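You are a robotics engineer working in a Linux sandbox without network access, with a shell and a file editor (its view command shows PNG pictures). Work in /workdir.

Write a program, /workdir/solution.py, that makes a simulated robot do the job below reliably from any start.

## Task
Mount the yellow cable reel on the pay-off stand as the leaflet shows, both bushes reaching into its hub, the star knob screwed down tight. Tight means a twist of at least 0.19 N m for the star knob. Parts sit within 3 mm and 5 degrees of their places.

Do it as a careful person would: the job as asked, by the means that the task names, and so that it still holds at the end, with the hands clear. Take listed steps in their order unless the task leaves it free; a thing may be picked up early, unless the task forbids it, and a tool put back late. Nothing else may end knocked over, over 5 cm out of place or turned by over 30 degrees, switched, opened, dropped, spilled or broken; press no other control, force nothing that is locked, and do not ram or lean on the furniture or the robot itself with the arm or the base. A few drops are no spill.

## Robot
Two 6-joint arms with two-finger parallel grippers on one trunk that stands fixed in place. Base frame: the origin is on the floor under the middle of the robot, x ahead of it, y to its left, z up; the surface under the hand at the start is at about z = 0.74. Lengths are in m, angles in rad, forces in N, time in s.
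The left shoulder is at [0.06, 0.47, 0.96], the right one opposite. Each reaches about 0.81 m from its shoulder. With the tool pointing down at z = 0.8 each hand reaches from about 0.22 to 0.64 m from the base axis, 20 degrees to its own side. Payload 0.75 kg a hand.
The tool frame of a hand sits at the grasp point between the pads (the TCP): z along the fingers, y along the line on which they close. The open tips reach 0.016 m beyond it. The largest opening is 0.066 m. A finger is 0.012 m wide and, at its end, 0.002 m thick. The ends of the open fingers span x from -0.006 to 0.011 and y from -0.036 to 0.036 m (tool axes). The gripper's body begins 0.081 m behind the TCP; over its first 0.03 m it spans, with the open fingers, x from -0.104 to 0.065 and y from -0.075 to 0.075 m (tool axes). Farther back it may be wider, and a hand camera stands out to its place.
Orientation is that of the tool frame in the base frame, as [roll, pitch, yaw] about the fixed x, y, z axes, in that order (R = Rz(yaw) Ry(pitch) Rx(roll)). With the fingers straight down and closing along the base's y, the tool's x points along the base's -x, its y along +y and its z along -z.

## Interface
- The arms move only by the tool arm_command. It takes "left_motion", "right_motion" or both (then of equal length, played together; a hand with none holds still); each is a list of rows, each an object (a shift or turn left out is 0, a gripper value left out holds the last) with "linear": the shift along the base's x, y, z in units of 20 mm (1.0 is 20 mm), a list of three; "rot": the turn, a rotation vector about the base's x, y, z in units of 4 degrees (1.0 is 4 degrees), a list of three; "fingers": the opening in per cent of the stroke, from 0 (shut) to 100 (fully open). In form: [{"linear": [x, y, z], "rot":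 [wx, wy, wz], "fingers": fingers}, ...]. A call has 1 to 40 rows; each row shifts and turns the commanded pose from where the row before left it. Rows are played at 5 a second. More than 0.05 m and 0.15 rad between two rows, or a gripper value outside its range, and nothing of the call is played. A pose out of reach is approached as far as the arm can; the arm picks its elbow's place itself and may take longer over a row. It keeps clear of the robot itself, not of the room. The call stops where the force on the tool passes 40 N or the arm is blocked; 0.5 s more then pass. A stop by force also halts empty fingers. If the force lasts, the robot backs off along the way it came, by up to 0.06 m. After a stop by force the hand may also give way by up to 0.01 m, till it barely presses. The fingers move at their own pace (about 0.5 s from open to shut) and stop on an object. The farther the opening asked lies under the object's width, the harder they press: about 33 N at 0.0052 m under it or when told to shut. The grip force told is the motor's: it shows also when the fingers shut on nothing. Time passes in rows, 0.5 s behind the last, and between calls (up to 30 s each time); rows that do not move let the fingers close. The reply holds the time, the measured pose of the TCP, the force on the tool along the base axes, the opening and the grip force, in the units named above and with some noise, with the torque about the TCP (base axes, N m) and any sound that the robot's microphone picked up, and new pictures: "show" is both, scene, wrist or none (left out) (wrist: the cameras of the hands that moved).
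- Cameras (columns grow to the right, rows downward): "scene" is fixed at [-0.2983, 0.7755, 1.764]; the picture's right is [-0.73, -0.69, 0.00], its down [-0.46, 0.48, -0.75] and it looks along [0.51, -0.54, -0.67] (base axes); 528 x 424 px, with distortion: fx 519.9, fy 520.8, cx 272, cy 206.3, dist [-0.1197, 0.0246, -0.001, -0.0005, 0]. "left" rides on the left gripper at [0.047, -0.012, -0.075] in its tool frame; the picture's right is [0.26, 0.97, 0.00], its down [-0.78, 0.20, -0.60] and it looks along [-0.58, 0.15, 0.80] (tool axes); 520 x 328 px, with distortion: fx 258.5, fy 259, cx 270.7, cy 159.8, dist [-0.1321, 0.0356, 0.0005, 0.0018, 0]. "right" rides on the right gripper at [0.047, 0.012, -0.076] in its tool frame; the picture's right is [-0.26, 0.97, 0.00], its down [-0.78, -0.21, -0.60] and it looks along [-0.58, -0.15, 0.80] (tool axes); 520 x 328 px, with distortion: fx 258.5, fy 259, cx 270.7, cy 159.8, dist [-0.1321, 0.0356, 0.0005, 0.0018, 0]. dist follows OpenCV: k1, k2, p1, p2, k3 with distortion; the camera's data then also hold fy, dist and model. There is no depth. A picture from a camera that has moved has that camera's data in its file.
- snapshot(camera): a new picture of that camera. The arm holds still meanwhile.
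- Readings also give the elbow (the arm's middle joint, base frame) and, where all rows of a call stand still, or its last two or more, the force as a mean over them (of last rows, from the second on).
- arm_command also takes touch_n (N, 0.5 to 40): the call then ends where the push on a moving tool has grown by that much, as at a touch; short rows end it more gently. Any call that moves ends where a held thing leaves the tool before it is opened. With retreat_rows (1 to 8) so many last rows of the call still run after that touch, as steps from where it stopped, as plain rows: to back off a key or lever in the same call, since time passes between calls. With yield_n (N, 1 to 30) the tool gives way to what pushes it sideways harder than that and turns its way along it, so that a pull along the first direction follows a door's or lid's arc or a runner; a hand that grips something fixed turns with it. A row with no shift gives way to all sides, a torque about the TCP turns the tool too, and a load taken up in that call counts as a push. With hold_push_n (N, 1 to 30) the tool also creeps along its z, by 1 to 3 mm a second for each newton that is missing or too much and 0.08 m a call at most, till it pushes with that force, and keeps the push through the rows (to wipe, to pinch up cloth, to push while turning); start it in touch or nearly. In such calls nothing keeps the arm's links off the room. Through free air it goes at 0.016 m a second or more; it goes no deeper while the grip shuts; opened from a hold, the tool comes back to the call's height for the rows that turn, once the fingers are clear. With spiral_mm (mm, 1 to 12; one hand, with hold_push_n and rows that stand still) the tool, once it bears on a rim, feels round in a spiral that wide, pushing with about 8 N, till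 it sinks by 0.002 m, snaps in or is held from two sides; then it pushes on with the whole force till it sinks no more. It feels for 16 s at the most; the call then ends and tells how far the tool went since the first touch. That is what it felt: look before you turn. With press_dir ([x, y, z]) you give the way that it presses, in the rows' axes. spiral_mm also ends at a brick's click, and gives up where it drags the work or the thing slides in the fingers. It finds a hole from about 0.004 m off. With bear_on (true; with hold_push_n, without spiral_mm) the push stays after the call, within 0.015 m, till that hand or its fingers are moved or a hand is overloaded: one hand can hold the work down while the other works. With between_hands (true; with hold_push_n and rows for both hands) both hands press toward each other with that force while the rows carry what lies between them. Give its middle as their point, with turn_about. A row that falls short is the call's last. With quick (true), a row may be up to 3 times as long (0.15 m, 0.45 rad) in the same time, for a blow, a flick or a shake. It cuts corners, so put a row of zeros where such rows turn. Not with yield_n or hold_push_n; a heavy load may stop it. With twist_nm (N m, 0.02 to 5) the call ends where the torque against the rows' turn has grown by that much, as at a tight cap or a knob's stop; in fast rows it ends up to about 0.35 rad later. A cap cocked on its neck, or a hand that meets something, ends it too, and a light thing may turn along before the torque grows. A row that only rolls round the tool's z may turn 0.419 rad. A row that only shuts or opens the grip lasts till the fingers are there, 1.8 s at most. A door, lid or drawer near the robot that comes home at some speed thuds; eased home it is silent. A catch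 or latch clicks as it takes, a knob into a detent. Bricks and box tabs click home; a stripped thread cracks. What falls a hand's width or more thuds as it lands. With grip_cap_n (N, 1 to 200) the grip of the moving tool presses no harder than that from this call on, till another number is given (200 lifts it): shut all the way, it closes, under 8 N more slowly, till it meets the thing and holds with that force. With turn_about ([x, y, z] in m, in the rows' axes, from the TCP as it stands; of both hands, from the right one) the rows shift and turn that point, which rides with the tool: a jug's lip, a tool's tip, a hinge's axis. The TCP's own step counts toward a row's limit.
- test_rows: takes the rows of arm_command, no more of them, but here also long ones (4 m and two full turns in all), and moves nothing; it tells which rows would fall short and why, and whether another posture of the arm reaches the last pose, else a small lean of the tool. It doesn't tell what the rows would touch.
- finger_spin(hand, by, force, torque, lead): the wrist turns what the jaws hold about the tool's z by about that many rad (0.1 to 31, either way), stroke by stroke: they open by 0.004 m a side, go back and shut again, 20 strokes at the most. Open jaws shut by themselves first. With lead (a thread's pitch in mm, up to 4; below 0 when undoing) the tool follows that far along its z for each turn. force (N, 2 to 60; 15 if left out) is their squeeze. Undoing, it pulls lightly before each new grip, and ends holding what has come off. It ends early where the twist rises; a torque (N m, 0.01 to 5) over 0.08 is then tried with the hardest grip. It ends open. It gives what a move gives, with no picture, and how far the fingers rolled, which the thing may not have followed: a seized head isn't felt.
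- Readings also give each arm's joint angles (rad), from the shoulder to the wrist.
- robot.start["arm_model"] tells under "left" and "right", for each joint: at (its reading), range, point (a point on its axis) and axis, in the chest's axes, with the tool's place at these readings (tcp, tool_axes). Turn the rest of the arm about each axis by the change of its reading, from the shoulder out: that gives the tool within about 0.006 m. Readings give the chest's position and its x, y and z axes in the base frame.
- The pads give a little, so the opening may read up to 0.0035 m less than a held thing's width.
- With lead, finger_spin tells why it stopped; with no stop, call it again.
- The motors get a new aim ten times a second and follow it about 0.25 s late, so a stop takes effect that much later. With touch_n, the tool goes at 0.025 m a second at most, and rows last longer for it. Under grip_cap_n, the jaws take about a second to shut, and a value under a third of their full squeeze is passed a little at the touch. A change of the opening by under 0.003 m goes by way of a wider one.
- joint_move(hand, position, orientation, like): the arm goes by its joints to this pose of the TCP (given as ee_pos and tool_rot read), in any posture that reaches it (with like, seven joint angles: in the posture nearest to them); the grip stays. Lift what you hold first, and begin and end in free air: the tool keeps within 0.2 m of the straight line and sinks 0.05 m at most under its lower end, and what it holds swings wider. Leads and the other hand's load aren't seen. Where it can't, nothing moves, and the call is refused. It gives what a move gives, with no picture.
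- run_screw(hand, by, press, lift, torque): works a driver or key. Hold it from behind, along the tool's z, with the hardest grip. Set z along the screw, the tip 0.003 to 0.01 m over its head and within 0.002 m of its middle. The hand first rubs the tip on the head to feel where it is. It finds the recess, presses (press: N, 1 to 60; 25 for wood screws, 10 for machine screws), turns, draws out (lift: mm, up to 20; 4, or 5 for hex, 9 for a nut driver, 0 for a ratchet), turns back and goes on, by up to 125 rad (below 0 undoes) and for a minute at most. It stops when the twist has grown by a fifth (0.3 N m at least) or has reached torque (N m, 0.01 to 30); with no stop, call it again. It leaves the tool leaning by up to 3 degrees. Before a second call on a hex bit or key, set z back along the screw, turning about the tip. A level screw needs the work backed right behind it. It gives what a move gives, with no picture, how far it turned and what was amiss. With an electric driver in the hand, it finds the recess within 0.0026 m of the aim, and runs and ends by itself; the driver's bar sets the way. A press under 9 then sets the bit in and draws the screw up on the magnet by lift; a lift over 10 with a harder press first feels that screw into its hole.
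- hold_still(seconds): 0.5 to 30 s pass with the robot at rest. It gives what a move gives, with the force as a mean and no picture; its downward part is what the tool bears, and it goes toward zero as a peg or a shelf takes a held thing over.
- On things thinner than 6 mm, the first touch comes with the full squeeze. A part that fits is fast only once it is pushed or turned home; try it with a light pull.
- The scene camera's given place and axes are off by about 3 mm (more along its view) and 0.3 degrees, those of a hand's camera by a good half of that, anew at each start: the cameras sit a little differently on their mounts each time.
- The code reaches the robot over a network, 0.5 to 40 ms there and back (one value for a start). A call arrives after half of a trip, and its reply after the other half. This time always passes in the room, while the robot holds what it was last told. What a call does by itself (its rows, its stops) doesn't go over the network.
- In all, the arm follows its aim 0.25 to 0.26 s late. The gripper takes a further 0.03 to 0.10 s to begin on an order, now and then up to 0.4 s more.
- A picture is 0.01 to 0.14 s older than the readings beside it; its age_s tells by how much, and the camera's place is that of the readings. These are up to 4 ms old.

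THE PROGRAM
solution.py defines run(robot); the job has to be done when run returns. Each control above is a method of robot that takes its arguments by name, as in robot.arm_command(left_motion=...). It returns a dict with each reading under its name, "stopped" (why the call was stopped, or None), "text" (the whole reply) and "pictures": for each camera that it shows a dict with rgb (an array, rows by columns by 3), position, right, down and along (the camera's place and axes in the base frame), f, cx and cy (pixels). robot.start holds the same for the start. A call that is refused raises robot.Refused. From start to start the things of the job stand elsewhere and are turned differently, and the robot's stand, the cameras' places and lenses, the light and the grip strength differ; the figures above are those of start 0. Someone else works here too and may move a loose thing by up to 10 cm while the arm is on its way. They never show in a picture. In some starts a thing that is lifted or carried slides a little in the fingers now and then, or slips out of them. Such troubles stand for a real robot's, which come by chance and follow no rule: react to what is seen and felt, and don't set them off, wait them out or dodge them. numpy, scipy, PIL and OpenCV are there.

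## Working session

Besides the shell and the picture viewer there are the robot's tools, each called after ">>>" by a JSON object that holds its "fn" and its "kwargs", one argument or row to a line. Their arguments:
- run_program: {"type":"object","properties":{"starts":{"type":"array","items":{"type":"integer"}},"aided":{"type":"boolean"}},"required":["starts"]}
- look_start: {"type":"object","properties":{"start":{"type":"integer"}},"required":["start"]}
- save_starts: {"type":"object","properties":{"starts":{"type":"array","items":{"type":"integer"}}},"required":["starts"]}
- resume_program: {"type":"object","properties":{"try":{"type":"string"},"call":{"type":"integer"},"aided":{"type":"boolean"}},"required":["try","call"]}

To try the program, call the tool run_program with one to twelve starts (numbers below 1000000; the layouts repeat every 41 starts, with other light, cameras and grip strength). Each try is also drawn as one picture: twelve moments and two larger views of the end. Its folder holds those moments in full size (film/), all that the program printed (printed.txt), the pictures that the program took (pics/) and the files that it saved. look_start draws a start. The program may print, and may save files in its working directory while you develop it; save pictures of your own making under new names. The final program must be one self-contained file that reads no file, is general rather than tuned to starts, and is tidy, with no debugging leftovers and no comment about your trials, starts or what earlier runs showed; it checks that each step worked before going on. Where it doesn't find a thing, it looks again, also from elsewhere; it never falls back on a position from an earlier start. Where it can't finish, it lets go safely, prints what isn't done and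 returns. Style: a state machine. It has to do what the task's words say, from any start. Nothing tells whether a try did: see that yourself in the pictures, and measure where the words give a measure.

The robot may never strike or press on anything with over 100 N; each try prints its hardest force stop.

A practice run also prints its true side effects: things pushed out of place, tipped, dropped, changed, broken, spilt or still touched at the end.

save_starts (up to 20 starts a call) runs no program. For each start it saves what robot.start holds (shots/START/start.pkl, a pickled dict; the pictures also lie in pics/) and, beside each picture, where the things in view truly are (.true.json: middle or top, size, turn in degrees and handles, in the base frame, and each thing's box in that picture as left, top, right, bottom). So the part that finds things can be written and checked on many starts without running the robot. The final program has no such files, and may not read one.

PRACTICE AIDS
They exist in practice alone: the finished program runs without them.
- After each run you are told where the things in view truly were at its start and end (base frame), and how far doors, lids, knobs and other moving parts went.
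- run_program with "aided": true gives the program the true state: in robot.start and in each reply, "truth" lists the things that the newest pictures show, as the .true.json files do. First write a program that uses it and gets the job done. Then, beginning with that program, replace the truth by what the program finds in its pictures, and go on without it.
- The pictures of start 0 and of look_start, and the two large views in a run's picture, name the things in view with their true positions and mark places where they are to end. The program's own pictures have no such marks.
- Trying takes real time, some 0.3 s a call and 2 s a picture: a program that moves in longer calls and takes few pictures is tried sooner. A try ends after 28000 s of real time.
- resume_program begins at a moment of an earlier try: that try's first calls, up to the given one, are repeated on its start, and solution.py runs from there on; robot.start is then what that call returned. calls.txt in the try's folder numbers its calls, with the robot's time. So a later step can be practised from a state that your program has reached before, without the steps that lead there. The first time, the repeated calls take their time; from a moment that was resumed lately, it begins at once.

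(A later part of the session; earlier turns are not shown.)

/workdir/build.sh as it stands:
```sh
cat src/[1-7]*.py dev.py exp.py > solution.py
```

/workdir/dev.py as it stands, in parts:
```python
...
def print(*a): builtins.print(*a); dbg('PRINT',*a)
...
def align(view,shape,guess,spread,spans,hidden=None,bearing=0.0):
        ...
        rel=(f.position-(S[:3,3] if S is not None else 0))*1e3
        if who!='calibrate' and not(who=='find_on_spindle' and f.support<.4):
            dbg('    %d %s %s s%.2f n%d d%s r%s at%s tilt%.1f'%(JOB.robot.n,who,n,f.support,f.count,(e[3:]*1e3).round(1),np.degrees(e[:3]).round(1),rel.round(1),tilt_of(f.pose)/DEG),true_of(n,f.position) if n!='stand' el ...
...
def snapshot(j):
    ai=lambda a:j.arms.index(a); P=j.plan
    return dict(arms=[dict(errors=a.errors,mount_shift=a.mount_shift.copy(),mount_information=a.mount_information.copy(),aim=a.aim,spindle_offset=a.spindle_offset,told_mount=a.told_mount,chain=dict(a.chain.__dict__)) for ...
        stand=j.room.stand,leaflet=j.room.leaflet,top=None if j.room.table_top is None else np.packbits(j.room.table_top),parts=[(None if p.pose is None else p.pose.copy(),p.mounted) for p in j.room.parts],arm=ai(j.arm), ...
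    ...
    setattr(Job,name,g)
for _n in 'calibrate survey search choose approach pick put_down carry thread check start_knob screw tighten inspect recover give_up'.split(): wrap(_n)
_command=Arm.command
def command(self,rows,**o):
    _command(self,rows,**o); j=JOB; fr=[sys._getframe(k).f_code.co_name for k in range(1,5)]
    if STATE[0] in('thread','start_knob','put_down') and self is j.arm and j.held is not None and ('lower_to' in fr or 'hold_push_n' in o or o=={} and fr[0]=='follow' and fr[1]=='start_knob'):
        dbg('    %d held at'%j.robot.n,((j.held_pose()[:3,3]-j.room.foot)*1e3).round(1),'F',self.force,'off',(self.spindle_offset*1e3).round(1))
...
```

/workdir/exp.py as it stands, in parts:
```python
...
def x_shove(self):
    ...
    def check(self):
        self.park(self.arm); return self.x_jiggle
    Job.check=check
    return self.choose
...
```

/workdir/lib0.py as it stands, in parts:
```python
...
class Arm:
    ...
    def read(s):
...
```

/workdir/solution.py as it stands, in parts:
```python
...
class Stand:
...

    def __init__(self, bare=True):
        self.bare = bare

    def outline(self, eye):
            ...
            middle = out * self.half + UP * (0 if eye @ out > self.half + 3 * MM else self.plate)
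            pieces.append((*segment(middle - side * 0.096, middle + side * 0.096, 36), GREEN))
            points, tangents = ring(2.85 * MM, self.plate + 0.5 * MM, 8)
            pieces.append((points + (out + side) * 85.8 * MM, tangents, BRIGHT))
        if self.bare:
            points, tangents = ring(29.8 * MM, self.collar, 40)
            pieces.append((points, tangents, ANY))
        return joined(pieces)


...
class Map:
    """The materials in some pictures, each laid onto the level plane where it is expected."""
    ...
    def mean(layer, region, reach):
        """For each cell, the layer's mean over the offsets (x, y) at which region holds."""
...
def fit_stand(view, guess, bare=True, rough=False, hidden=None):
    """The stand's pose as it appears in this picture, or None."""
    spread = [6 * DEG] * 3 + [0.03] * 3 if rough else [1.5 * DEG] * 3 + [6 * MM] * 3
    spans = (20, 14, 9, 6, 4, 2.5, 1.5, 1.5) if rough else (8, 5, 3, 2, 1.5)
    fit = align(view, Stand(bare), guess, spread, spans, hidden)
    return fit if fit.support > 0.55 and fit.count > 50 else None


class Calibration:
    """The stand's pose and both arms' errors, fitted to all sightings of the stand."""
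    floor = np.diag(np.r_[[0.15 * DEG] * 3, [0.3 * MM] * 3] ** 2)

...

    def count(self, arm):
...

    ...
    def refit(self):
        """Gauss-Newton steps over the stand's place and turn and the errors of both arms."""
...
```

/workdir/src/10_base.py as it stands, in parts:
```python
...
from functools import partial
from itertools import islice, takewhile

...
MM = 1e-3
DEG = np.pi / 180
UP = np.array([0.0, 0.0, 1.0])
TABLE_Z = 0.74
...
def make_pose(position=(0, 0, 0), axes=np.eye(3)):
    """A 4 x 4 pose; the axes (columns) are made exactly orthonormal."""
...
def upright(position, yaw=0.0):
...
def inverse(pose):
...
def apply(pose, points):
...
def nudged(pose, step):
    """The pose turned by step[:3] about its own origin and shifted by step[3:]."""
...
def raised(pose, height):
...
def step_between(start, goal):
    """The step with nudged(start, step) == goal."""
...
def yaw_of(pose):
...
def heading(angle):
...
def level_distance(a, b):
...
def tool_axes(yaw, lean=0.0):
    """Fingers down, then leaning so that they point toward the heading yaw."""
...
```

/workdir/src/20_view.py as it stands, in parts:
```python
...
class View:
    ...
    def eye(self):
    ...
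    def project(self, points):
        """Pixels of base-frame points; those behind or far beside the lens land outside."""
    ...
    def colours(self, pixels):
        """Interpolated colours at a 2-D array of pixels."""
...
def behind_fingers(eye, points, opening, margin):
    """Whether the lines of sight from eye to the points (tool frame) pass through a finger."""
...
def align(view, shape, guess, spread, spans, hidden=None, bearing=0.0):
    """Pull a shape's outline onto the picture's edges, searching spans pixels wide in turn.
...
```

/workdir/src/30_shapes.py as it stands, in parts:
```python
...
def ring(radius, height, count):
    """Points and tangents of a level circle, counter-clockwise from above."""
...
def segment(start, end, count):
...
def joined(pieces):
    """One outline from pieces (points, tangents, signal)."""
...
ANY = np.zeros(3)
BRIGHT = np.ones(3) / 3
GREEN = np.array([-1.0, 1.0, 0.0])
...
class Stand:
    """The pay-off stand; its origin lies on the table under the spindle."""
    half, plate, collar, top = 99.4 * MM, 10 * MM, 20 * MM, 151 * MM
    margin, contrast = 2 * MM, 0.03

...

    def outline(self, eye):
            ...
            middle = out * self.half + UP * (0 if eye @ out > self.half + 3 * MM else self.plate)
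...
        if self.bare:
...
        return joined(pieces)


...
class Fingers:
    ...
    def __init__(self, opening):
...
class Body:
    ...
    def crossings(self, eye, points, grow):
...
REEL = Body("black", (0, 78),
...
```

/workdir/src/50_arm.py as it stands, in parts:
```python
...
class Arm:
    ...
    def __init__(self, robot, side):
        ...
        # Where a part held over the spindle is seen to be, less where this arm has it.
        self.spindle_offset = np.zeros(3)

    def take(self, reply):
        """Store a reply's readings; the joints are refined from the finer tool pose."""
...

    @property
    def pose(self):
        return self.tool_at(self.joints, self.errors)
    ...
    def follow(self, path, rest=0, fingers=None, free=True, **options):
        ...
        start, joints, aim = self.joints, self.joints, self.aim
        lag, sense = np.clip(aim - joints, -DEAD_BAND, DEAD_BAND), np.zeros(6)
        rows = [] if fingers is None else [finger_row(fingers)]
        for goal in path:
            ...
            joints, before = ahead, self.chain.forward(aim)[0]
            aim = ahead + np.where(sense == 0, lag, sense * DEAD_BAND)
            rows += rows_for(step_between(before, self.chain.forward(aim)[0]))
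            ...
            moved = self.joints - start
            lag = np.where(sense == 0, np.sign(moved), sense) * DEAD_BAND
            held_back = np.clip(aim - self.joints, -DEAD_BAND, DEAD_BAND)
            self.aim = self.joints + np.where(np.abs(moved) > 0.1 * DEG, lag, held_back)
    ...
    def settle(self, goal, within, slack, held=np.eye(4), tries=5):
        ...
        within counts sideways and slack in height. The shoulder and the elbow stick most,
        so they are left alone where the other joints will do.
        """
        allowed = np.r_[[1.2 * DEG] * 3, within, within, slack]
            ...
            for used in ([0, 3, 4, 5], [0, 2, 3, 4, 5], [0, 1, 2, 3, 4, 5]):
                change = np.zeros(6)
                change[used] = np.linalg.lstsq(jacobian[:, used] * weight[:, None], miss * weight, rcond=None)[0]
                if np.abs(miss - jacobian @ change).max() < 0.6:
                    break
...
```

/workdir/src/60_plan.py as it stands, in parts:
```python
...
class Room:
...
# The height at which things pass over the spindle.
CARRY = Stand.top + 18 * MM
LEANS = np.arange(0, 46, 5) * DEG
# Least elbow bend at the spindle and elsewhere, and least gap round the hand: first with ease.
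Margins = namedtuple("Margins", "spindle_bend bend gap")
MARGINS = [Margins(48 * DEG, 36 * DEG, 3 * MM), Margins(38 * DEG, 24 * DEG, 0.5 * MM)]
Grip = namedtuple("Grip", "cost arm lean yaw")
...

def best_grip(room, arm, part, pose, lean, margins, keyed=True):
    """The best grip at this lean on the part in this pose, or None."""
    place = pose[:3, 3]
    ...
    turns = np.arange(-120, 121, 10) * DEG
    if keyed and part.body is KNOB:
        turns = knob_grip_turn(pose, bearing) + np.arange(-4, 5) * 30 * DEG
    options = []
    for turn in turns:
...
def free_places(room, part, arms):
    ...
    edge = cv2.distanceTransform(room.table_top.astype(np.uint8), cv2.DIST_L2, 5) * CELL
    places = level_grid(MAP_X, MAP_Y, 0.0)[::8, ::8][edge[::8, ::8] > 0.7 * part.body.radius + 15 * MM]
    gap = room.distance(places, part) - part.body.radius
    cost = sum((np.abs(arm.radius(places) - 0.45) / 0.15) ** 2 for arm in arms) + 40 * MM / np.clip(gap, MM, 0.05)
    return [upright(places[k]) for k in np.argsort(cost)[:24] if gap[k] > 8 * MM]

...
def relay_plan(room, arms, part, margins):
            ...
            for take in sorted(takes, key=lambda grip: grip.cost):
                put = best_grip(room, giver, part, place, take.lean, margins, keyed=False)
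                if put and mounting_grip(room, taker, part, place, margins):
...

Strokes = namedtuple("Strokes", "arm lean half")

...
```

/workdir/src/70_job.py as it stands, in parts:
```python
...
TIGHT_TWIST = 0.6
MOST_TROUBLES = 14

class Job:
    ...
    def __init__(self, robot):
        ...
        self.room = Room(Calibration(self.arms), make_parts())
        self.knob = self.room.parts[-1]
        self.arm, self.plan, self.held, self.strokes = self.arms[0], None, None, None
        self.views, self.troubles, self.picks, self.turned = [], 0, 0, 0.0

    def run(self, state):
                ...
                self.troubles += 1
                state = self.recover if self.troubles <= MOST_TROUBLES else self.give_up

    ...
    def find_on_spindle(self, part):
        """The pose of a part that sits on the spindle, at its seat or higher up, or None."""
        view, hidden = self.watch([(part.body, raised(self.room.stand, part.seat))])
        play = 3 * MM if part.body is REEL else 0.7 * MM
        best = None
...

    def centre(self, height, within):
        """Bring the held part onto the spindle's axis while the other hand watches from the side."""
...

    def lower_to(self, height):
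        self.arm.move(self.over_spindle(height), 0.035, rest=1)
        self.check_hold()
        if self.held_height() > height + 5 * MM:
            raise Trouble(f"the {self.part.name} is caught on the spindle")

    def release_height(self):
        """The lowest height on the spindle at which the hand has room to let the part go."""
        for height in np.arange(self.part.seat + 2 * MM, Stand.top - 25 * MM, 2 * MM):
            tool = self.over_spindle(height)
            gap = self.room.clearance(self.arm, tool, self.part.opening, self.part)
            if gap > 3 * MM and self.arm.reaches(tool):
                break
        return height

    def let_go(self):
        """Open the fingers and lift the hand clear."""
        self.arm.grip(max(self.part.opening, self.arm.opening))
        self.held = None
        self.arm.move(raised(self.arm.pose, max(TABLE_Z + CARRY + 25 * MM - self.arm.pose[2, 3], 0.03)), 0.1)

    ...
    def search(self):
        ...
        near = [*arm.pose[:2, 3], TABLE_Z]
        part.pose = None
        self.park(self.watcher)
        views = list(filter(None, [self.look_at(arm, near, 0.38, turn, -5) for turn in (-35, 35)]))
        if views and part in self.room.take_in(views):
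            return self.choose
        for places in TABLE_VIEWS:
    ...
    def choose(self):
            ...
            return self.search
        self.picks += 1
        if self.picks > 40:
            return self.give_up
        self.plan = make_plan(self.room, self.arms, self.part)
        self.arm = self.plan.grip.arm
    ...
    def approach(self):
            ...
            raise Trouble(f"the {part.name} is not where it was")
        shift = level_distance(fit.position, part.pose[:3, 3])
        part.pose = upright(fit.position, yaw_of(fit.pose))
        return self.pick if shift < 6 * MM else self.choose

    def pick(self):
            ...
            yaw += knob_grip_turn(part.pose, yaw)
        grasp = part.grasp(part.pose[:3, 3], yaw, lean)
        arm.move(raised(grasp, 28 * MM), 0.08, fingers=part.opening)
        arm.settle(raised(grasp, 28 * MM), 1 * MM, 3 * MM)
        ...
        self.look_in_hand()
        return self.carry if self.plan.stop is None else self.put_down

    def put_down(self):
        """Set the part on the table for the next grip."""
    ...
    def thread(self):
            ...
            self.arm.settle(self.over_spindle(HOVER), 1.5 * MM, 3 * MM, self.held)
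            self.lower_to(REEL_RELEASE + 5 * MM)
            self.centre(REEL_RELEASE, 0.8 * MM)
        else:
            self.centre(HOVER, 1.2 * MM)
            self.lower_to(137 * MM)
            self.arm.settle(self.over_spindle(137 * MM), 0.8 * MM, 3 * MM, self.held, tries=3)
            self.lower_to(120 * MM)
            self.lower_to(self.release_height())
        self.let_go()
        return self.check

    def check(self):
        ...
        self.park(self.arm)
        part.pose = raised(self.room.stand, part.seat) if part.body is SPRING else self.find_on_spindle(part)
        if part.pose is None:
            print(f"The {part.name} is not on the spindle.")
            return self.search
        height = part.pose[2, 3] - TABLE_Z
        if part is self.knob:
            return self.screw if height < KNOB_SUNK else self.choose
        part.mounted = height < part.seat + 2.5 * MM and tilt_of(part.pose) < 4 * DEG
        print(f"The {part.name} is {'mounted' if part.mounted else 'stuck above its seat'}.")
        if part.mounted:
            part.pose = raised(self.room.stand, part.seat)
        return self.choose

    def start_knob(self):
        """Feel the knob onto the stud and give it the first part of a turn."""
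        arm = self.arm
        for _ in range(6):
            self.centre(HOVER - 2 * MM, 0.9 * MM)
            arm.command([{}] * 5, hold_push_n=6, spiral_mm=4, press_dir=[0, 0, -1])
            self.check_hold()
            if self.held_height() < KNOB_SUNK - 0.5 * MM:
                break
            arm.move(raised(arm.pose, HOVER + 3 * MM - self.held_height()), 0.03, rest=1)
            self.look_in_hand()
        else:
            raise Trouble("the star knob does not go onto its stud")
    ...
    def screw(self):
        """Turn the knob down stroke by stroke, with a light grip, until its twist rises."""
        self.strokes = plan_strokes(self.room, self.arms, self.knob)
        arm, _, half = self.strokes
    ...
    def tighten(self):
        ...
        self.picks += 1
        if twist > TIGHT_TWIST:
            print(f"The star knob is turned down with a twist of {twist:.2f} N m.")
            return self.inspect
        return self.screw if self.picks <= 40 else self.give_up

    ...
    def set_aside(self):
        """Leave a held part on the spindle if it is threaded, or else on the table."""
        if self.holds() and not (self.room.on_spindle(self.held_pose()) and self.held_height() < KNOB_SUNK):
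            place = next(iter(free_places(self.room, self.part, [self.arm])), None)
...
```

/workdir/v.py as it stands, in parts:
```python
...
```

View /workdir/view/a.png

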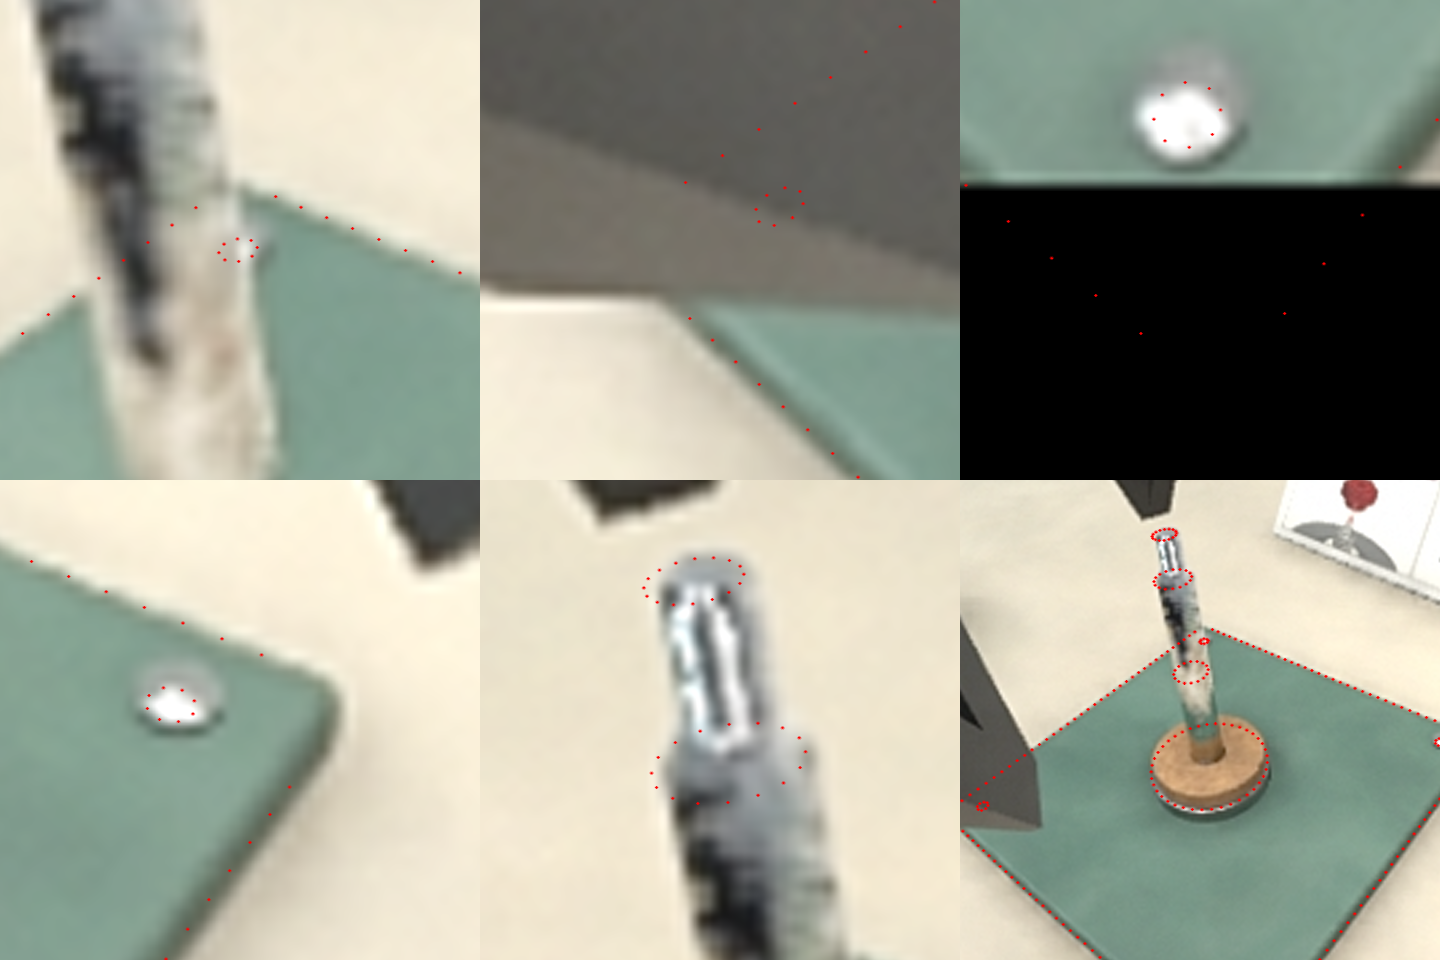

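```bash
cd /workdir && export MALLOC_TRIM_THRESHOLD_=1000000000 MALLOC_MMAP_THRESHOLD_=1000000000 && cat > r3.py <<'EOF'
from v import *
import tl
RUNS=['025_start1','025_start5','025_start16','025_start17']
DD={r:L(r) for r in RUNS}
def model(half=99.4,near=99.4,k=0.,screws=True,spindle=False):
    def outline(self,eye):
        pieces=[]
        for q in range(4):
            out,side=heading(q*np.pi/2),heading((q+1)*np.pi/2)
            isnear=eye@out>self.half+3*MM
            middle=out*(near if isnear else half)*MM+UP*(0 if isnear else self.plate)
            pieces.append((*segment(middle-side*.096,middle+side*.096,36),GREEN-k*BRIGHT))
            if screws:
                p,t=ring(2.85*MM,self.plate+.5*MM,8); pieces.append((p+(out+side)*85.8*MM,t,BRIGHT))
        if self.bare:
            p,t=ring(29.8*MM,self.collar,40); pieces.append((p,t,ANY))
        return joined(pieces)
    Stand.outline=outline
def evaluate(spread,verbose=False):
    R=[];E={};res=[]
    for run,D in DD.items():
        s=int(run.split('start')[1])
        class Rb: start=pickle.load(open(f'shots/{s}/start.pkl','rb'))
        ck=D['check'][[k for k in D['check'] if k[1]=='choose'][0]]
        A={h:Arm(Rb,h) for h in('left','right')}
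        for a,d in zip(A.values(),ck['arms']): a.mount_shift=d['mount_shift']; a.errors=d['errors']
        cal=Calibration(list(A.values())); cal.stand=ck['stand']
        def hv(l):
            v=mkview(l); a=v.arm=A[l['side']]; v.joints=l['joints']; v.pose=a.camera_at(v.joints,a.errors); v.tool=a.tool_at(v.joints,a.errors); return v
        for l in D['log']:
            if l['state']=='calibrate' and l['fits']:
                v=hv(l); f=fit_stand(v,cal.stand)
                if f: cal.sightings.append((v.arm,v.joints,v.pose,f.pose,np.linalg.cholesky(np.linalg.inv(np.linalg.inv(f.information+np.eye(6)*10)+cal.floor)).T))
        cal.refit(); S=cal.stand
        res+=[step_between(se,asu@inverse(a.camera_at(j,a.errors))@S) for a,j,asu,se,w in cal.sightings]
        T0=[t for l in D['log'] for t in l['truth'] if 'stand' in t['name']]
        ax=np.mean([t['centre'][:2] for l in D['log'] for t in l['truth'] if l['state']=='check' and t['name'].split()[-1] in('disc','bush') and t['centre'][2]>.76 ],0)
        for l in D['log'][:60]:
            if not l['fits'] or l['fits'][0]['who']!='watch' or len(l['fits'])<2: continue
            f2=max(l['fits'][1:],key=lambda f:f['support']); n=f2['n']; b=BODY[n]
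            if f2['support']<.6: continue
            v=hv(l); to=inverse(l['other'][0])
            reel=f2['pose'] if n=='reel' else raised(S,.039) if n in('upper','knob') else None
            def hid(p,stack=True):
                c=behind_fingers(apply(to,v.eye),apply(to,p),l['other'][1],2*MM)
                if stack and reel is not None: c|=REEL.crossings(apply(inverse(reel),v.eye),apply(inverse(reel),p),3*MM)[0]
                return c
            f=align(v,Stand(False),S,spread,(8,5,3,2,1.5),hid)
            u=(S[:3,3]-v.eye)*[1,1,0]; u/=np.linalg.norm(u); B=np.array([u,np.cross(UP,u),UP])
            e=step_between(S,f.pose); R.append(np.r_[B@e[3:]*1e3,B@e[:3]/DEG,reel is not None,l['side']=='left'])
            C=S@inverse(f.pose); v.pose=C@v.pose; v.tool=C@v.tool
            g=align(v,b,S@inverse(ck['stand'])@f2['pose'],[2*DEG]*2+[.05 if b.symmetry else 1e-4]+[3*MM]*3,(3,2,1.5,1.5),lambda p:hid(p,False))
            tt=[t for t in l['truth'] if t['name'].split()[-1]==('bush' if n in('lower','upper') else n)]
            t=min(tt,key=lambda t:np.linalg.norm(np.array(t['centre'])-g.position-UP*b.height/2))
            c=apply(g.pose,UP*b.height/2)-S[:3,3]; tr=np.array(t['centre'])-np.r_[ax,TABLE_Z]
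            E.setdefault((n,l['state']=='check'),[]).append(B@(c-tr)*1e3*[1,1 if l['side']=='right' else -1,1])
    R=np.array(R); res=np.array(res)
    print('   cal rms r',(res[:,:3].std(0)/DEG).round(2),'d',(res[:,3:].std(0)*1e3).round(2))
    for w in(0,1): print('   stand',['open','reel'][w],R[R[:,6]==w,:6].mean(0).round(2),'sd',R[R[:,6]==w,:6].std(0).round(2))
    print('  ',' '.join('%s%s %s±%s'%(k[0],'*' if k[1] else '',np.mean(e,0).round(1),np.std(e,0).round(1)) for k,e in E.items()))
if __name__=='__main__':
  for kw in (dict(),dict(screws=False),dict(k=.5,screws=False),dict(k=1.,screws=False)):
    for sp in ([1.5*DEG]*3+[6*MM]*3,[.15*DEG]*2+[.5*DEG]+[3*MM]*3):
        print(kw,round(sp[0]/DEG,2)); model(**kw); evaluate(sp)
EOF
time python3 r3.py
```

```text
{} 1.5
   cal rms r [0.21 0.31 0.11] d [0.62 0.85 0.9 ]
   stand open [ 1.52  0.12 -1.66 -0.02 -0.21 -0.01] sd [0.31 0.32 0.26 0.26 0.14 0.18]
   stand reel [ 1.42  0.15 -1.17  0.1  -0.24 -0.01] sd [0.64 0.33 0.91 0.27 0.34 0.15]
   disc [ 0.3 -1.3  0.7]±[0.5 0.1 0.5] disc* [-0.2 -0.7 -0.7]±[0.7 0.3 0.8] lower [ 0.4 -1.3  1. ]±[0.4 0.5 0.5] lower* [-1.6 -0.8  0.5]±[0.5 0.3 0.2] reel [-1.6 -0.8  0.2]±[0.3 0.3 1.2] reel* [-1.6 -0.7 -0.9]±[0.4 0.2 1.2] upper [-1.7 -0.6  1.6]±[0.8 0.4 0.5] upper* [-1.5 -0.8  0.8]±[0.1 0.4 0.5] knob [-1.3 -1.   1.4]±[0.2 0.  0.4]
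{} 0.15
   cal rms r [0.21 0.31 0.11] d [0.62 0.85 0.9 ]
   stand open [ 1.2   0.12 -1.11  0.01  0.   -0.01] sd [0.36 0.31 0.31 0.06 0.02 0.14]
   stand reel [ 1.13  0.1  -0.84  0.   -0.01 -0.03] sd [0.39 0.36 0.37 0.01 0.01 0.11]
   disc [-0.  -0.8  0.2]±[0.4 0.3 0.4] disc* [-0.2 -0.6 -1. ]±[0.7 0.3 0.8] lower [ 0.1 -0.7  0.2]±[0.4 0.3 0.4] lower* [-1.6 -0.6  0. ]±[0.5 0.3 0.3] reel [-1.7 -0.8  0.2]±[0.3 0.3 0.5] reel* [-1.7 -0.9 -0.2]±[0.2 0.1 0.3] upper [-1.8 -0.4  0.8]±[0.9 0.2 0.7] upper* [-1.8 -0.4  0.2]±[0.  0.6 0.1] knob [-1.7 -0.3  0.6]±[0.3 0.  0.2]
{'screws': False} 1.5
   cal rms r [0.24 0.34 0.11] d [0.62 0.85 0.91]
   stand open [ 1.4   0.16 -1.32  0.02 -0.02 -0.05] sd [0.33 0.34 0.47 0.19 0.23 0.24]
   stand reel [ 1.14  0.16 -0.62  0.08 -0.   -0.03] sd [0.52 0.38 0.95 0.21 0.42 0.12]
   disc [-0.1 -1.2  0.3]±[0.7 0.2 0.5] disc* [-0.3 -0.7 -0.7]±[0.8 0.3 0.8] lower [-0.3 -1.2  0.5]±[0.9 0.3 0.7] lower* [-1.7 -0.8  0.2]±[0.5 0.3 0.4] reel [-1.8 -0.6 -0.3]±[0.3 0.4 1. ] reel* [-1.7 -0.8 -0.8]±[0.4 0.2 1.3] upper [-1.7 -0.4  1.2]±[0.9 0.3 0.8] upper* [-1.8 -0.5  0.2]±[0.3 0.7 0.1] knob [-1.9 -0.2  0.5]±[0.4 0.1 0.3]
{'screws': False} 0.15
   cal rms r [0.24 0.34 0.11] d [0.62 0.85 0.91]
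   stand open [ 1.2   0.12 -1.09  0.01  0.01 -0.  ] sd [0.38 0.33 0.32 0.05 0.02 0.13]
   stand reel [ 1.16  0.12 -0.79  0.    0.   -0.02] sd [0.39 0.37 0.43 0.01 0.01 0.11]
   disc [-0.1 -0.8  0.2]±[0.4 0.2 0.4] disc* [-0.2 -0.6 -0.9]±[0.7 0.3 0.8] lower [ 0.  -0.8  0.3]±[0.4 0.3 0.3] lower* [-1.7 -0.6  0. ]±[0.5 0.3 0.3] reel [-1.8 -0.9  0.2]±[0.2 0.3 0.4] reel* [-1.6 -1.  -0.2]±[0.3 0.1 0.2] upper [-1.8 -0.4  0.8]±[0.9 0.2 0.7] upper* [-1.9 -0.5  0.1]±[0.  0.7 0. ] knob [-1.7 -0.2  0.6]±[0.4 0.  0.2]
{'k': 0.5, 'screws': False} 1.5
   cal rms r [0.13 0.2  0.07] d [0.28 0.32 0.41]
   stand open [ 0.36  0.15 -0.25 -0.01  0.09 -0.  ] sd [0.2  0.22 0.15 0.05 0.05 0.06]
   stand reel [ 0.39  0.1  -0.16  0.06  0.12 -0.  ] sd [0.22 0.26 0.17 0.06 0.03 0.03]
   disc [ 1.4 -0.1 -1. ]±[0.5 0.4 0.4] disc* [ 1.1 -0.2 -1.4]±[0.8 0.3 0.8] lower [ 1.2 -0.1 -0.8]±[0.9 0.5 0.6] lower* [ 0.  -0.2 -0.9]±[0.3 0.1 0.1] reel [ 0.5 -0.4 -1.4]±[0.3 0.3 0.3] reel* [ 0.3 -0.5 -1.5]±[0.1 0.  0.3] upper [-1.4  0.2 -0.2]±[0.8 0.3 0.5] upper* [-0.6 -0.1 -0.8]±[0.1 0.6 0.2] knob [-1.5  0.2  0. ]±[0.3 0.  0.3]
{'k': 0.5, 'screws': False} 0.15
   cal rms r [0.13 0.2  0.07] d [0.28 0.32 0.41]
   stand open [ 0.45  0.15 -0.39 -0.    0.02 -0.  ] sd [0.17 0.22 0.15 0.02 0.01 0.05]
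   stand reel [ 0.49  0.09 -0.3   0.    0.01 -0.02] sd [0.19 0.26 0.15 0.   0.   0.03]
   disc [ 1.5 -0.2 -0.9]±[0.5 0.3 0.4] disc* [ 1.1 -0.2 -1.4]±[0.8 0.3 0.8] lower [ 1.3 -0.1 -0.7]±[0.9 0.4 0.7] lower* [ 0.  -0.2 -0.8]±[0.3 0.1 0.1] reel [ 0.5 -0.5 -1.1]±[0.3 0.3 0.3] reel* [ 0.4 -0.6 -1.4]±[0.  0.  0.1] upper [-1.3  0.1 -0.1]±[0.8 0.2 0.6] upper* [-0.5 -0.2 -0.7]±[0.1 0.6 0.2] knob [-1.4  0.2  0.2]±[0.4 0.1 0.2]
{'k': 1.0, 'screws': False} 1.5
   cal rms r [0.12 0.19 0.07] d [0.28 0.31 0.4 ]
   stand open [ 0.32  0.16 -0.19 -0.01  0.11 -0.  ] sd [0.2  0.23 0.15 0.05 0.05 0.06]
   stand reel [ 0.34  0.11 -0.1   0.06  0.15  0.  ] sd [0.22 0.27 0.18 0.07 0.03 0.03]
   disc [ 1.4 -0.1 -1.2]±[0.5 0.4 0.3] disc* [ 1.1 -0.2 -1.5]±[0.7 0.3 0.8] lower [ 1.2 -0.  -0.9]±[0.9 0.5 0.7] lower* [ 0.1 -0.2 -1. ]±[0.3 0.1 0.1] reel [ 0.6 -0.4 -1.5]±[0.3 0.3 0.3] reel* [ 0.5 -0.5 -1.7]±[0.1 0.  0.3] upper [-1.4  0.2 -0.2]±[0.8 0.3 0.5] upper* [-0.5 -0.1 -0.9]±[0.  0.6 0.2] knob [-1.6  0.3 -0.1]±[0.3 0.  0.3]
{'k': 1.0, 'screws': False} 0.15
   cal rms r [0.12 0.19 0.07] d [0.28 0.31 0.4 ]
   stand open [ 0.44  0.16 -0.37 -0.    0.02  0.  ] sd [0.16 0.22 0.15 0.02 0.01 0.05]
   stand reel [ 0.48  0.1  -0.29  0.    0.01 -0.02] sd [0.18 0.27 0.15 0.   0.   0.03]
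   disc [ 1.6 -0.2 -1. ]±[0.5 0.3 0.4] disc* [ 1.1 -0.2 -1.4]±[0.8 0.3 0.8] lower [ 1.4 -0.1 -0.7]±[0.9 0.4 0.7] lower* [ 0.1 -0.2 -0.8]±[0.3 0.1 0.1] reel [ 0.6 -0.5 -1.2]±[0.3 0.3 0.3] reel* [ 0.5 -0.6 -1.5]±[0.  0.  0.1] upper [-1.3  0.1 -0.1]±[0.8 0.2 0.6] upper* [-0.4 -0.1 -0.8]±[0.1 0.6 0.2] knob [-1.4  0.2  0.1]±[0.3 0.1 0.2]
real	2m29.461s
user	2m8.968s
sys	0m1.790s
```

```bash
cd /workdir && python3 - <<'EOF'
def sub(f,*pairs):
    s=open(f).read()
    for a,b in pairs:
        assert s.count(a)==1,(f,a,s.count(a))
        s=s.replace(a,b)
    open(f,'w').write(s)
sub('src/30_shapes.py',
('''            pieces.append((*segment(middle - side * 0.096, middle + side * 0.096, 36), GREEN))
            points, tangents = ring(2.85 * MM, self.plate + 0.5 * MM, 8)
            pieces.append((points + (out + side) * 85.8 * MM, tangents, BRIGHT))
        if self.bare:
            points, tangents = ring(29.8 * MM, self.collar, 40)
            pieces.append((points, tangents, ANY))
''','''            pieces.append((*segment(middle - side * 0.096, middle + side * 0.096, 36), self.signal))
        if self.bare:
            pieces.append((*ring(29.8 * MM, self.collar, 40), ANY))
'''),
('''    def __init__(self, bare=True):
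        self.bare = bare
''','''    def __init__(self, bare, signal):
        self.bare, self.signal = bare, signal
'''))
sub('src/40_find.py',
('''    spread = [6 * DEG] * 3 + [0.03] * 3 if rough else [1.5 * DEG] * 3 + [6 * MM] * 3
    spans = (20, 14, 9, 6, 4, 2.5, 1.5, 1.5) if rough else (8, 5, 3, 2, 1.5)
    fit = align(view, Stand(bare), guess, spread, spans, hidden)
    return fit if fit.support > 0.55 and fit.count > 50 else None
''','''    spread = [(1.5 if bare else 0.3) * DEG] * 3 + [6 * MM] * 3
    wide = [6 * DEG] * 3 + [0.03] * 3 if rough else spread
    fit = align(view, Stand(bare, GREEN), guess, wide, (20, 14, 9, 6, 4, 2.5) if rough else (8, 5, 3), hidden)
    if fit.support > 0.45:
        start = fit.pose if bare else nudged(guess, np.r_[0, 0, 0, fit.position - guess[:3, 3]])
        fit = align(view, Stand(bare, GREEN - 0.7 * BRIGHT), start, spread, (3, 2, 1.5, 1.5), hidden)
    return fit if fit.support > 0.55 and fit.count > 40 else None
'''),
('''class Calibration:
''','''def spring_seated(view, seat):
    """Whether both low flanks of the spring cover the smooth face of the bush in this pose."""
    toward = np.arctan2(*(view.eye - seat[:3, 3])[1::-1])

    def brightness(turns, radius, heights):
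        points = seat[:3, 3] + heading(toward + turns * DEG)[:, None] * radius + UP * heights[:, None] * MM
        return view.colours(view.project(points)).mean(2)

    flanks = [brightness(side * np.arange(55, 91, 5), 12.5 * MM, np.arange(1, 6.0)) for side in (1, -1)]
    faces = [brightness(side * np.arange(40, 101, 10), 20 * MM, np.zeros(1)) for side in (1, -1)]
    return all(np.abs(flank / np.median(face) - 1).mean() > 0.1 for flank, face in zip(flanks, faces))


class Calibration:
'''))
sub('src/50_arm.py',
('''        self.spindle_offset = np.zeros(3)
''','''        self.spindle_offset = np.zeros(3)
        self.laden = False
'''),
('''        lag, sense = np.clip(aim - joints, -DEAD_BAND, DEAD_BAND), np.zeros(6)
''','''        band = DEAD_BAND * [1, 1.35 if self.laden else 1, 1, 1, 1, 1]
        lag, sense = np.clip(aim - joints, -band, band), np.zeros(6)
'''),
('sense * DEAD_BAND)','sense * band)'),
('sense) * DEAD_BAND\n','sense) * band\n'),
('self.joints, -DEAD_BAND, DEAD_BAND)','self.joints, -band, band)'),
('''        so they are left alone where the other joints will do.
''','''        so they are left alone where the other joints will do; a laden shoulder is never raised.
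'''),
('''                change = np.zeros(6)
                change[used] = np.linalg.lstsq(jacobian[:, used] * weight[:, None], miss * weight, rcond=None)[0]
                if np.abs''','''                step = np.zeros(6)
                step[used] = np.linalg.lstsq(jacobian[:, used] * weight[:, None], miss * weight, rcond=None)[0]
                if step[1] >= 0 or not self.laden:
                    change = step
                if np.abs'''))
sub('src/60_plan.py',
('CARRY = Stand.top + 18 * MM','CARRY = Stand.top + 26 * MM'),
('''# Least elbow bend at the spindle and elsewhere, and least gap round the hand: first with ease.
Margins = namedtuple("Margins", "spindle_bend bend gap")
MARGINS = [Margins(48 * DEG, 36 * DEG, 3 * MM), Margins(38 * DEG, 24 * DEG, 0.5 * MM)]''',
'''# Least elbow bend at the spindle and elsewhere, least gap round the hand, and the greatest radius
# at which the shoulder lifts the reel with an upright hand: first with ease, then at the limit.
Margins = namedtuple("Margins", "spindle_bend bend gap lift")
MARGINS = [Margins(48 * DEG, 36 * DEG, 3 * MM, 0.53), Margins(38 * DEG, 24 * DEG, 0.5 * MM, 0.55)]'''),
('margins, keyed=True):\n    """The best grip at this lean on the part in this pose, or None."""','margins, taking=True):\n    """The best grip at this lean for taking the part in this pose, or for leaving it there, or None."""'),
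('''    if keyed and part.body is KNOB:
        turns = knob_grip_turn(pose, bearing) + np.arange(-4, 5) * 30 * DEG
''','''    if taking and part.body is KNOB:
        turns = knob_grip_turn(pose, bearing) + np.arange(-4, 5) * 30 * DEG
    if taking and part.body is REEL and not room.on_spindle(pose):
        turns = turns[arm.radius(place) < margins.lift + 0.1 * np.sin(lean) * np.cos(turns)]
'''),
('keyed=False','taking=False'),
('''[::8, ::8][edge[::8, ::8] > 0.7 * part.body.radius + 15 * MM]''','''[::6, ::6][edge[::6, ::6] > max(0.45 * part.body.radius, 30 * MM)]'''),
('''    return [upright(places[k]) for k in np.argsort(cost)[:24] if gap[k] > 8 * MM]''','''    return [upright(places[k]) for k in np.argsort(cost) if gap[k] > 8 * MM][:36]'''),
('''Strokes = namedtuple(''','''def plan_flange_grasp(room, arms, reel):
    """An arm and its grasp across the mounted reel's upper flange, one finger in the reel's well."""
    options = product(LEANS, np.arange(-60, 61, 15) * DEG, (1, -1), arms)
    for lean, turn, side, arm in sorted(options, key=lambda option: 4 * option[0] + abs(option[1])):
        yaw = arm.bearing(room.foot) + turn
        axes = tool_axes(yaw, lean)
        place = room.foot + heading(yaw + side * np.pi / 2) * 64 * MM + UP * (reel.seat + reel.body.height - 7 * MM)
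        grasp = make_pose(place - axes @ [PAD_MIDDLE, 0, FINGER_TIP], axes)
        if (arm.reaches(grasp, 44 * DEG) and arm.reaches(raised(grasp, 0.09))
                and room.clearance(arm, grasp, FLANGE_OPENING, reel) > 0.5 * MM):
            return arm, grasp
    raise Trouble("no hand can take the reel by its flange")


Strokes = namedtuple('''),
('''LEANS = np.arange''','''FLANGE_OPENING = 43 * MM
LEANS = np.arange'''))
sub('src/10_base.py',('islice, takewhile','islice, product, takewhile'))
sub('src/70_job.py',
('self.views, self.troubles, self.picks, self.turned = [], 0, 0, 0.0','self.views, self.troubles, self.picks = [], 0, 0'),
('''        view, hidden = self.watch([(part.body, raised(self.room.stand, part.seat))])
''','''        seat = raised(self.room.stand, part.seat)
        view, hidden = self.watch([(part.body, seat)])
        if part.body is SPRING:
            return seat if spring_seated(view, seat) else raised(self.room.stand, Stand.shoulder)
'''),
('''    def lower_to(self, height):
        self.arm.move(self.over_spindle(height), 0.035, rest=1)
        self.check_hold()
        if self.held_height() > height + 5 * MM:
            raise Trouble(f"the {self.part.name} is caught on the spindle")
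''','''    def lower_to(self, height):
        """Lower the held part along the spindle; tells whether it got down that far."""
        self.arm.move(self.over_spindle(height), 0.035, rest=1, free=False)
        self.check_hold()
        return self.held_height() < height + 7 * MM

    def feel_for_bore(self):
        self.arm.command([{}] * 5, hold_push_n=6, spiral_mm=4, press_dir=[0, 0, -1])
        self.check_hold()

    def lower_past(self, edge):
        """Lower the held part past an edge of the spindle at this height, by feel if it catches."""
        if not self.lower_to(edge - 13 * MM):
            self.feel_for_bore()
            if self.held_height() > edge - 3 * MM:
                raise Trouble(f"the {self.part.name} is caught on the spindle")
            self.arm.spindle_offset[:2] += (self.room.foot - self.held_pose()[:3, 3])[:2]
'''),
('''        self.arm.grip(max(self.part.opening, self.arm.opening))
        self.held = None
''','''        self.arm.grip(self.arm.opening + 10 * MM)
        self.held, self.arm.laden = None, False
'''),
('''        shift = level_distance(fit.position, part.pose[:3, 3])
        part.pose = upright(fit.position, yaw_of(fit.pose))
''','''        shift, part.pose = level_distance(fit.position, part.pose[:3, 3]), fit.pose
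'''),
('''        grasp = part.grasp(part.pose[:3, 3], yaw, lean)
        arm.move(raised''','''        grasp = part.grasp(apply(part.pose, UP * part.low) - UP * part.low, yaw, lean)
        arm.move(raised'''),
('''        part.pose = None
        arm.move(raised(arm.pose, 30 * MM), 0.06)
        self.look_in_hand()
        return self.carry if self.plan.stop is None else self.put_down
''','''        part.pose, arm.laden = None, part.body is REEL
        if not (arm.laden and self.threaded()):
            arm.move(raised(arm.pose, 30 * MM), 0.06)
        self.look_in_hand()
        return self.onward()

    def onward(self):
        """The state that goes on with the held part; the reel is too heavy to be lifted off the spindle."""
        if self.arm.laden and self.threaded():
            return self.seat_reel
        return self.carry if self.plan.stop is None else self.put_down
'''),
('''    def centre(self, height, within):''','''    def threaded(self):
        return self.room.on_spindle(self.held_pose()) and self.held_height() < KNOB_SUNK

    def centre(self, height, within):'''),
('''            self.lower_to(REEL_RELEASE + 5 * MM)
            self.centre(REEL_RELEASE, 0.8 * MM)
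        else:
            self.centre(HOVER, 1.2 * MM)
            self.lower_to(137 * MM)
            self.arm.settle(self.over_spindle(137 * MM), 0.8 * MM, 3 * MM, self.held, tries=3)
            self.lower_to(120 * MM)
            self.lower_to(self.release_height())
        self.let_go()
        return self.check
''','''            self.lower_to(REEL_RELEASE + 8 * MM)
            return self.seat_reel
        self.centre(HOVER, 1.2 * MM)
        self.lower_past(Stand.top)
        self.arm.settle(self.over_spindle(138 * MM), 0.8 * MM, 3 * MM, self.held, tries=3)
        self.lower_past(Stand.shoulder)
        self.lower_to(self.release_height())
        self.let_go()
        return self.check

    def seat_reel(self):
        """Centre the reel just over the neck of the lower bush and let it down onto it."""
        self.centre(REEL_RELEASE, 0.8 * MM)
        self.let_go()
        return self.check
'''),
('''part.pose = raised(self.room.stand, part.seat) if part.body is SPRING else self.find_on_spindle(part)''','''part.pose = self.find_on_spindle(part)'''),
('''            part.pose = raised(self.room.stand, part.seat)
        return self.choose
''','''            part.pose = raised(self.room.stand, part.seat)
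        elif part.body is NECK_DOWN_BUSH and height < self.reel.seat + REEL.height + 2 * MM:
            return self.jiggle
        return self.choose

    def jiggle(self):
        """Move the reel to and fro by its flange, so that the upper bush drops into its hub."""
        self.count_attempt()
        arm, grasp = plan_flange_grasp(self.room, self.arms, self.reel)
        self.arm = arm
        self.park(self.watcher)
        travel(self.room, arm, raised(grasp, 0.09))
        arm.move(raised(grasp, 30 * MM), 0.06, fingers=FLANGE_OPENING)
        arm.settle(raised(grasp, 30 * MM), 1 * MM, 3 * MM)
        arm.move(grasp, 0.03, rest=1, free=False)
        arm.grip(0.0)
        if abs(arm.opening - 36 * MM) > 5 * MM:
            raise Trouble("the reel's flange is not between the fingers")
        middle = arm.pose
        for angle in np.array([0, 180, 45, 225, 90, 270, 135, 315]) * DEG:
            arm.move(nudged(middle, np.r_[0, 0, 0, heading(angle) * 3 * MM]), 0.008, free=False)
        arm.move(middle, 0.008, free=False)
        self.let_go()
        return self.check
'''),
('''            arm.command([{}] * 5, hold_push_n=6, spiral_mm=4, press_dir=[0, 0, -1])
            self.check_hold()
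            if self.held''','''            self.feel_for_bore()
            if self.held'''),
('''        self.knob = self.room.parts[-1]''','''        self.reel, self.knob = self.room.parts[2], self.room.parts[5]'''),
('''        self.picks += 1
        if self.picks > 40:
            return self.give_up
        self.plan = make''','''        self.count_attempt()
        self.plan = make'''),
('''        self.picks += 1
        if twist > TIGHT_TWIST:''','''        if twist > TIGHT_TWIST:'''),
('return self.screw if self.picks <= 40 else self.give_up','return self.screw'),
('''        self.strokes = plan_strokes(''','''        self.count_attempt()
        self.strokes = plan_strokes('''),
('''    @property
    def next_part(self):''','''    def count_attempt(self):
        self.attempts += 1
        if self.attempts > MOST_ATTEMPTS:
            raise Trouble("too many attempts")

    @property
    def next_part(self):'''),
('self.views, self.troubles, self.picks = [], 0, 0','self.views, self.troubles, self.attempts = [], 0, 0'),
('state = self.recover if self.troubles <= MOST_TROUBLES else self.give_up','spent = self.troubles > MOST_TROUBLES or self.attempts > MOST_ATTEMPTS\n                state = self.give_up if spent else self.recover'),
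('MOST_TROUBLES = 14','MOST_TROUBLES, MOST_ATTEMPTS = 14, 36'),
('''            return self.carry if self.plan.stop is None else self.put_down
        at_spindle = level_distance(self.arm.pose[:3, 3], self.room.foot) < 40 * MM
''','''            return self.onward()
        at_spindle = self.room.on_spindle(self.part.pose) if self.part.pose is not None else (
            level_distance(self.arm.pose[:3, 3], self.room.foot) < 40 * MM)
'''),
('''not (self.room.on_spindle(self.held_pose()) and self.held_height() < KNOB_SUNK):''','not self.threaded():'),
('''        self.park(self.arm)
        part.pose = self.find''','''        part.pose = raised(self.room.stand, part.seat)
        self.park(self.arm)
        part.pose = self.find'''),
)
sub('src/30_shapes.py',('half, plate, collar, top = 99.4 * MM, 10 * MM, 20 * MM, 151 * MM','half, plate, collar, shoulder, top = 99.4 * MM, 10 * MM, 20 * MM, 130 * MM, 151 * MM'))
sub('dev.py',("carry thread check","carry thread seat_reel jiggle check"),
("spindle_offset=a.spindle_offset,","spindle_offset=a.spindle_offset.copy(),laden=a.laden,"),
("in('thread','start_knob','put_down')","in('thread','start_knob','put_down','seat_reel')"),
("if who!='calibrate' and not(","if who!='calibrate' and not(who=='watch' and spans[0]==8) and not("))
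EOF
echo "RESUME=[]" > exp.py; sh build.sh; export MALLOC_TRIM_THRESHOLD_=1000000000 MALLOC_MMAP_THRESHOLD_=1000000000
cat > r4.py <<'EOF'
from v import *
for run,calls in (('025_start1',(151,158,199,204,211)),('030_start1',(214,266)),('025_start5',(245,271,303)),('033_start1',(182,218))):
    D=L(run); S=list(D['check'].values())[-1]['stand']
    print(run,[(c,spring_seated(fitview(at(D,c)),raised(S,.115))) for c in calls])
for s in range(1,19):
    D=load(s) if 0 else pickle.load(open(sorted(glob.glob(f'runs/02[34]_start{s}/log.pkl'))[-1],'rb')); out=[]
    for l in D['log']:
        v=mkview(l); g=Map([v]).stand()
        if g is not None:
            f=fit_stand(v,g,rough=True); out.append('%.2f'%f.support if f else '--')
    print(s,*out)
EOF
python3 r4.py & python3 c.py; wait
```

```text
 1 L5/40/g17 | L15/0/g22 | L5/0/g73 | R35/-30/g17 | R35/-30/g32 | R35/44/g27 | l 0 120 t3.9
 2 R30/-30/g23 | R30/-40/g46 | L45/-40/g62 | R30/40/g16 | R30/-30/g30 | R30/-9/g43 | r 30 45 t4.5
 3 R30/-30/g36 | R30/-30/g34 | L25/0/g88>(0.34,0.00)R35/-20/g72 | R30/30/g16 | R30/-50/g40 | R30/-28/g43 | r 30 45 t7.2
 4 L15/20/g15 | R20/0/g61 | L20/-20/g95 | R20/-20/g39 | R20/-40/g55 | R20/19/g20 | l 10 75 t3.6
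 5 R0/0/g43>(0.30,-0.06)L10/0/g21 | R0/0/g85>(0.30,-0.06)L15/0/g33 | L15/0/g99 | L15/50/g15 | R0/0/g72>(0.30,0.00)L15/0/g62 | R30/-12/g43>(0.30,0.00)L15/-12/g62 | l 5 75 t8.0
 6 R0/0/g75>(0.30,0.00)L20/0/g51 | R15/0/g44>(0.30,0.00)L25/0/g53 | L25/-20/g88 | L35/0/g38 | R0/0/g80>(0.30,0.00)L20/0/g54 | R40/8/g15>(0.30,0.00)L25/-12/g51 | l 25 60 t11.8
 7 R35/-50/g28 | L10/0/g38 | L10/0/g82 | R35/-40/g38 | R35/-30/g19 | R35/43/g35 | l 0 120 t4.0
 8 L15/30/g16 | R0/0/g56>(0.30,0.00)L15/0/g59 | L15/0/g86 | R0/0/g44>(0.30,0.00)L15/0/g56 | L15/0/g23 | R10/-2/g71>(0.30,0.00)L15/-12/g65 | l 5 75 t11.3
 9 R5/0/g69>(0.22,0.00)L0/0/g36 | L20/0/g14 | star knobL15/17/g12>(0.22,0.05)L0/0/g85 | R45/40/g22 | R45/-30/g16 | L0/-6/g30 | l 0 120 t12.3
10 R0/0/g70>(0.30,0.00)L20/0/g51 | R0/0/g76>(0.30,0.00)L25/0/g53 | L25/-20/g88 | R20/0/g24>(0.30,0.00)L25/0/g54 | L40/0/g24 | L35/22/g16 | l 25 60 t9.6
11 R35/-50/g28 | L5/-10/g14 | L5/0/g67 | R35/-30/g38 | R35/-30/g32 | R35/-58/g35 | l 0 120 t3.9
12 R35/40/g11 | R35/20/g19 | L10/0/g99 | R35/-50/g38 | R35/-30/g32 | L5/8/g12 | l 0 120 t3.5
13 R10/-40/g64 | R10/0/g50 | L30/-30/g80 | R10/0/g45 | R10/0/g13 | R10/12/g71 | r 0 120 t3.5
14 R35/-30/g15 | R35/-60/g38 | L5/0/g99 | R35/-40/g38 | R35/-20/g21 | L5/-7/g27 | l 0 120 t4.7
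15 R10/0/g32 | R10/-20/g74 | L0/0/g99>(0.25,0.08)R35/-10/g72 | R10/0/g24 | R10/60/g13 | R10/48/g18 | r 0 120 t7.7
16 R10/-50/g18 | R10/20/g13 | L0/0/g99>(0.25,0.08)R35/-10/g72 | R30/70/g6 | R10/0/g68 | R10/-14/g45 | r 0 120 t8.0
17 R20/0/g29 | R20/0/g45 | L40/-40/g67 | R20/0/g40 | R20/20/g19 | R20/44/g58 | r 20 60 t1.9
18 R20/-40/g41 | R25/50/g16 | L0/0/g99>(0.31,0.05)R30/0/g76 | R25/0/g54 | R20/-40/g55 | R25/-36/g26 | r 25 60 t12.9
Still running in the background as job /tmp/bash_jobs.1000/a2e6bd8bc1f6 (pid 1237).
```

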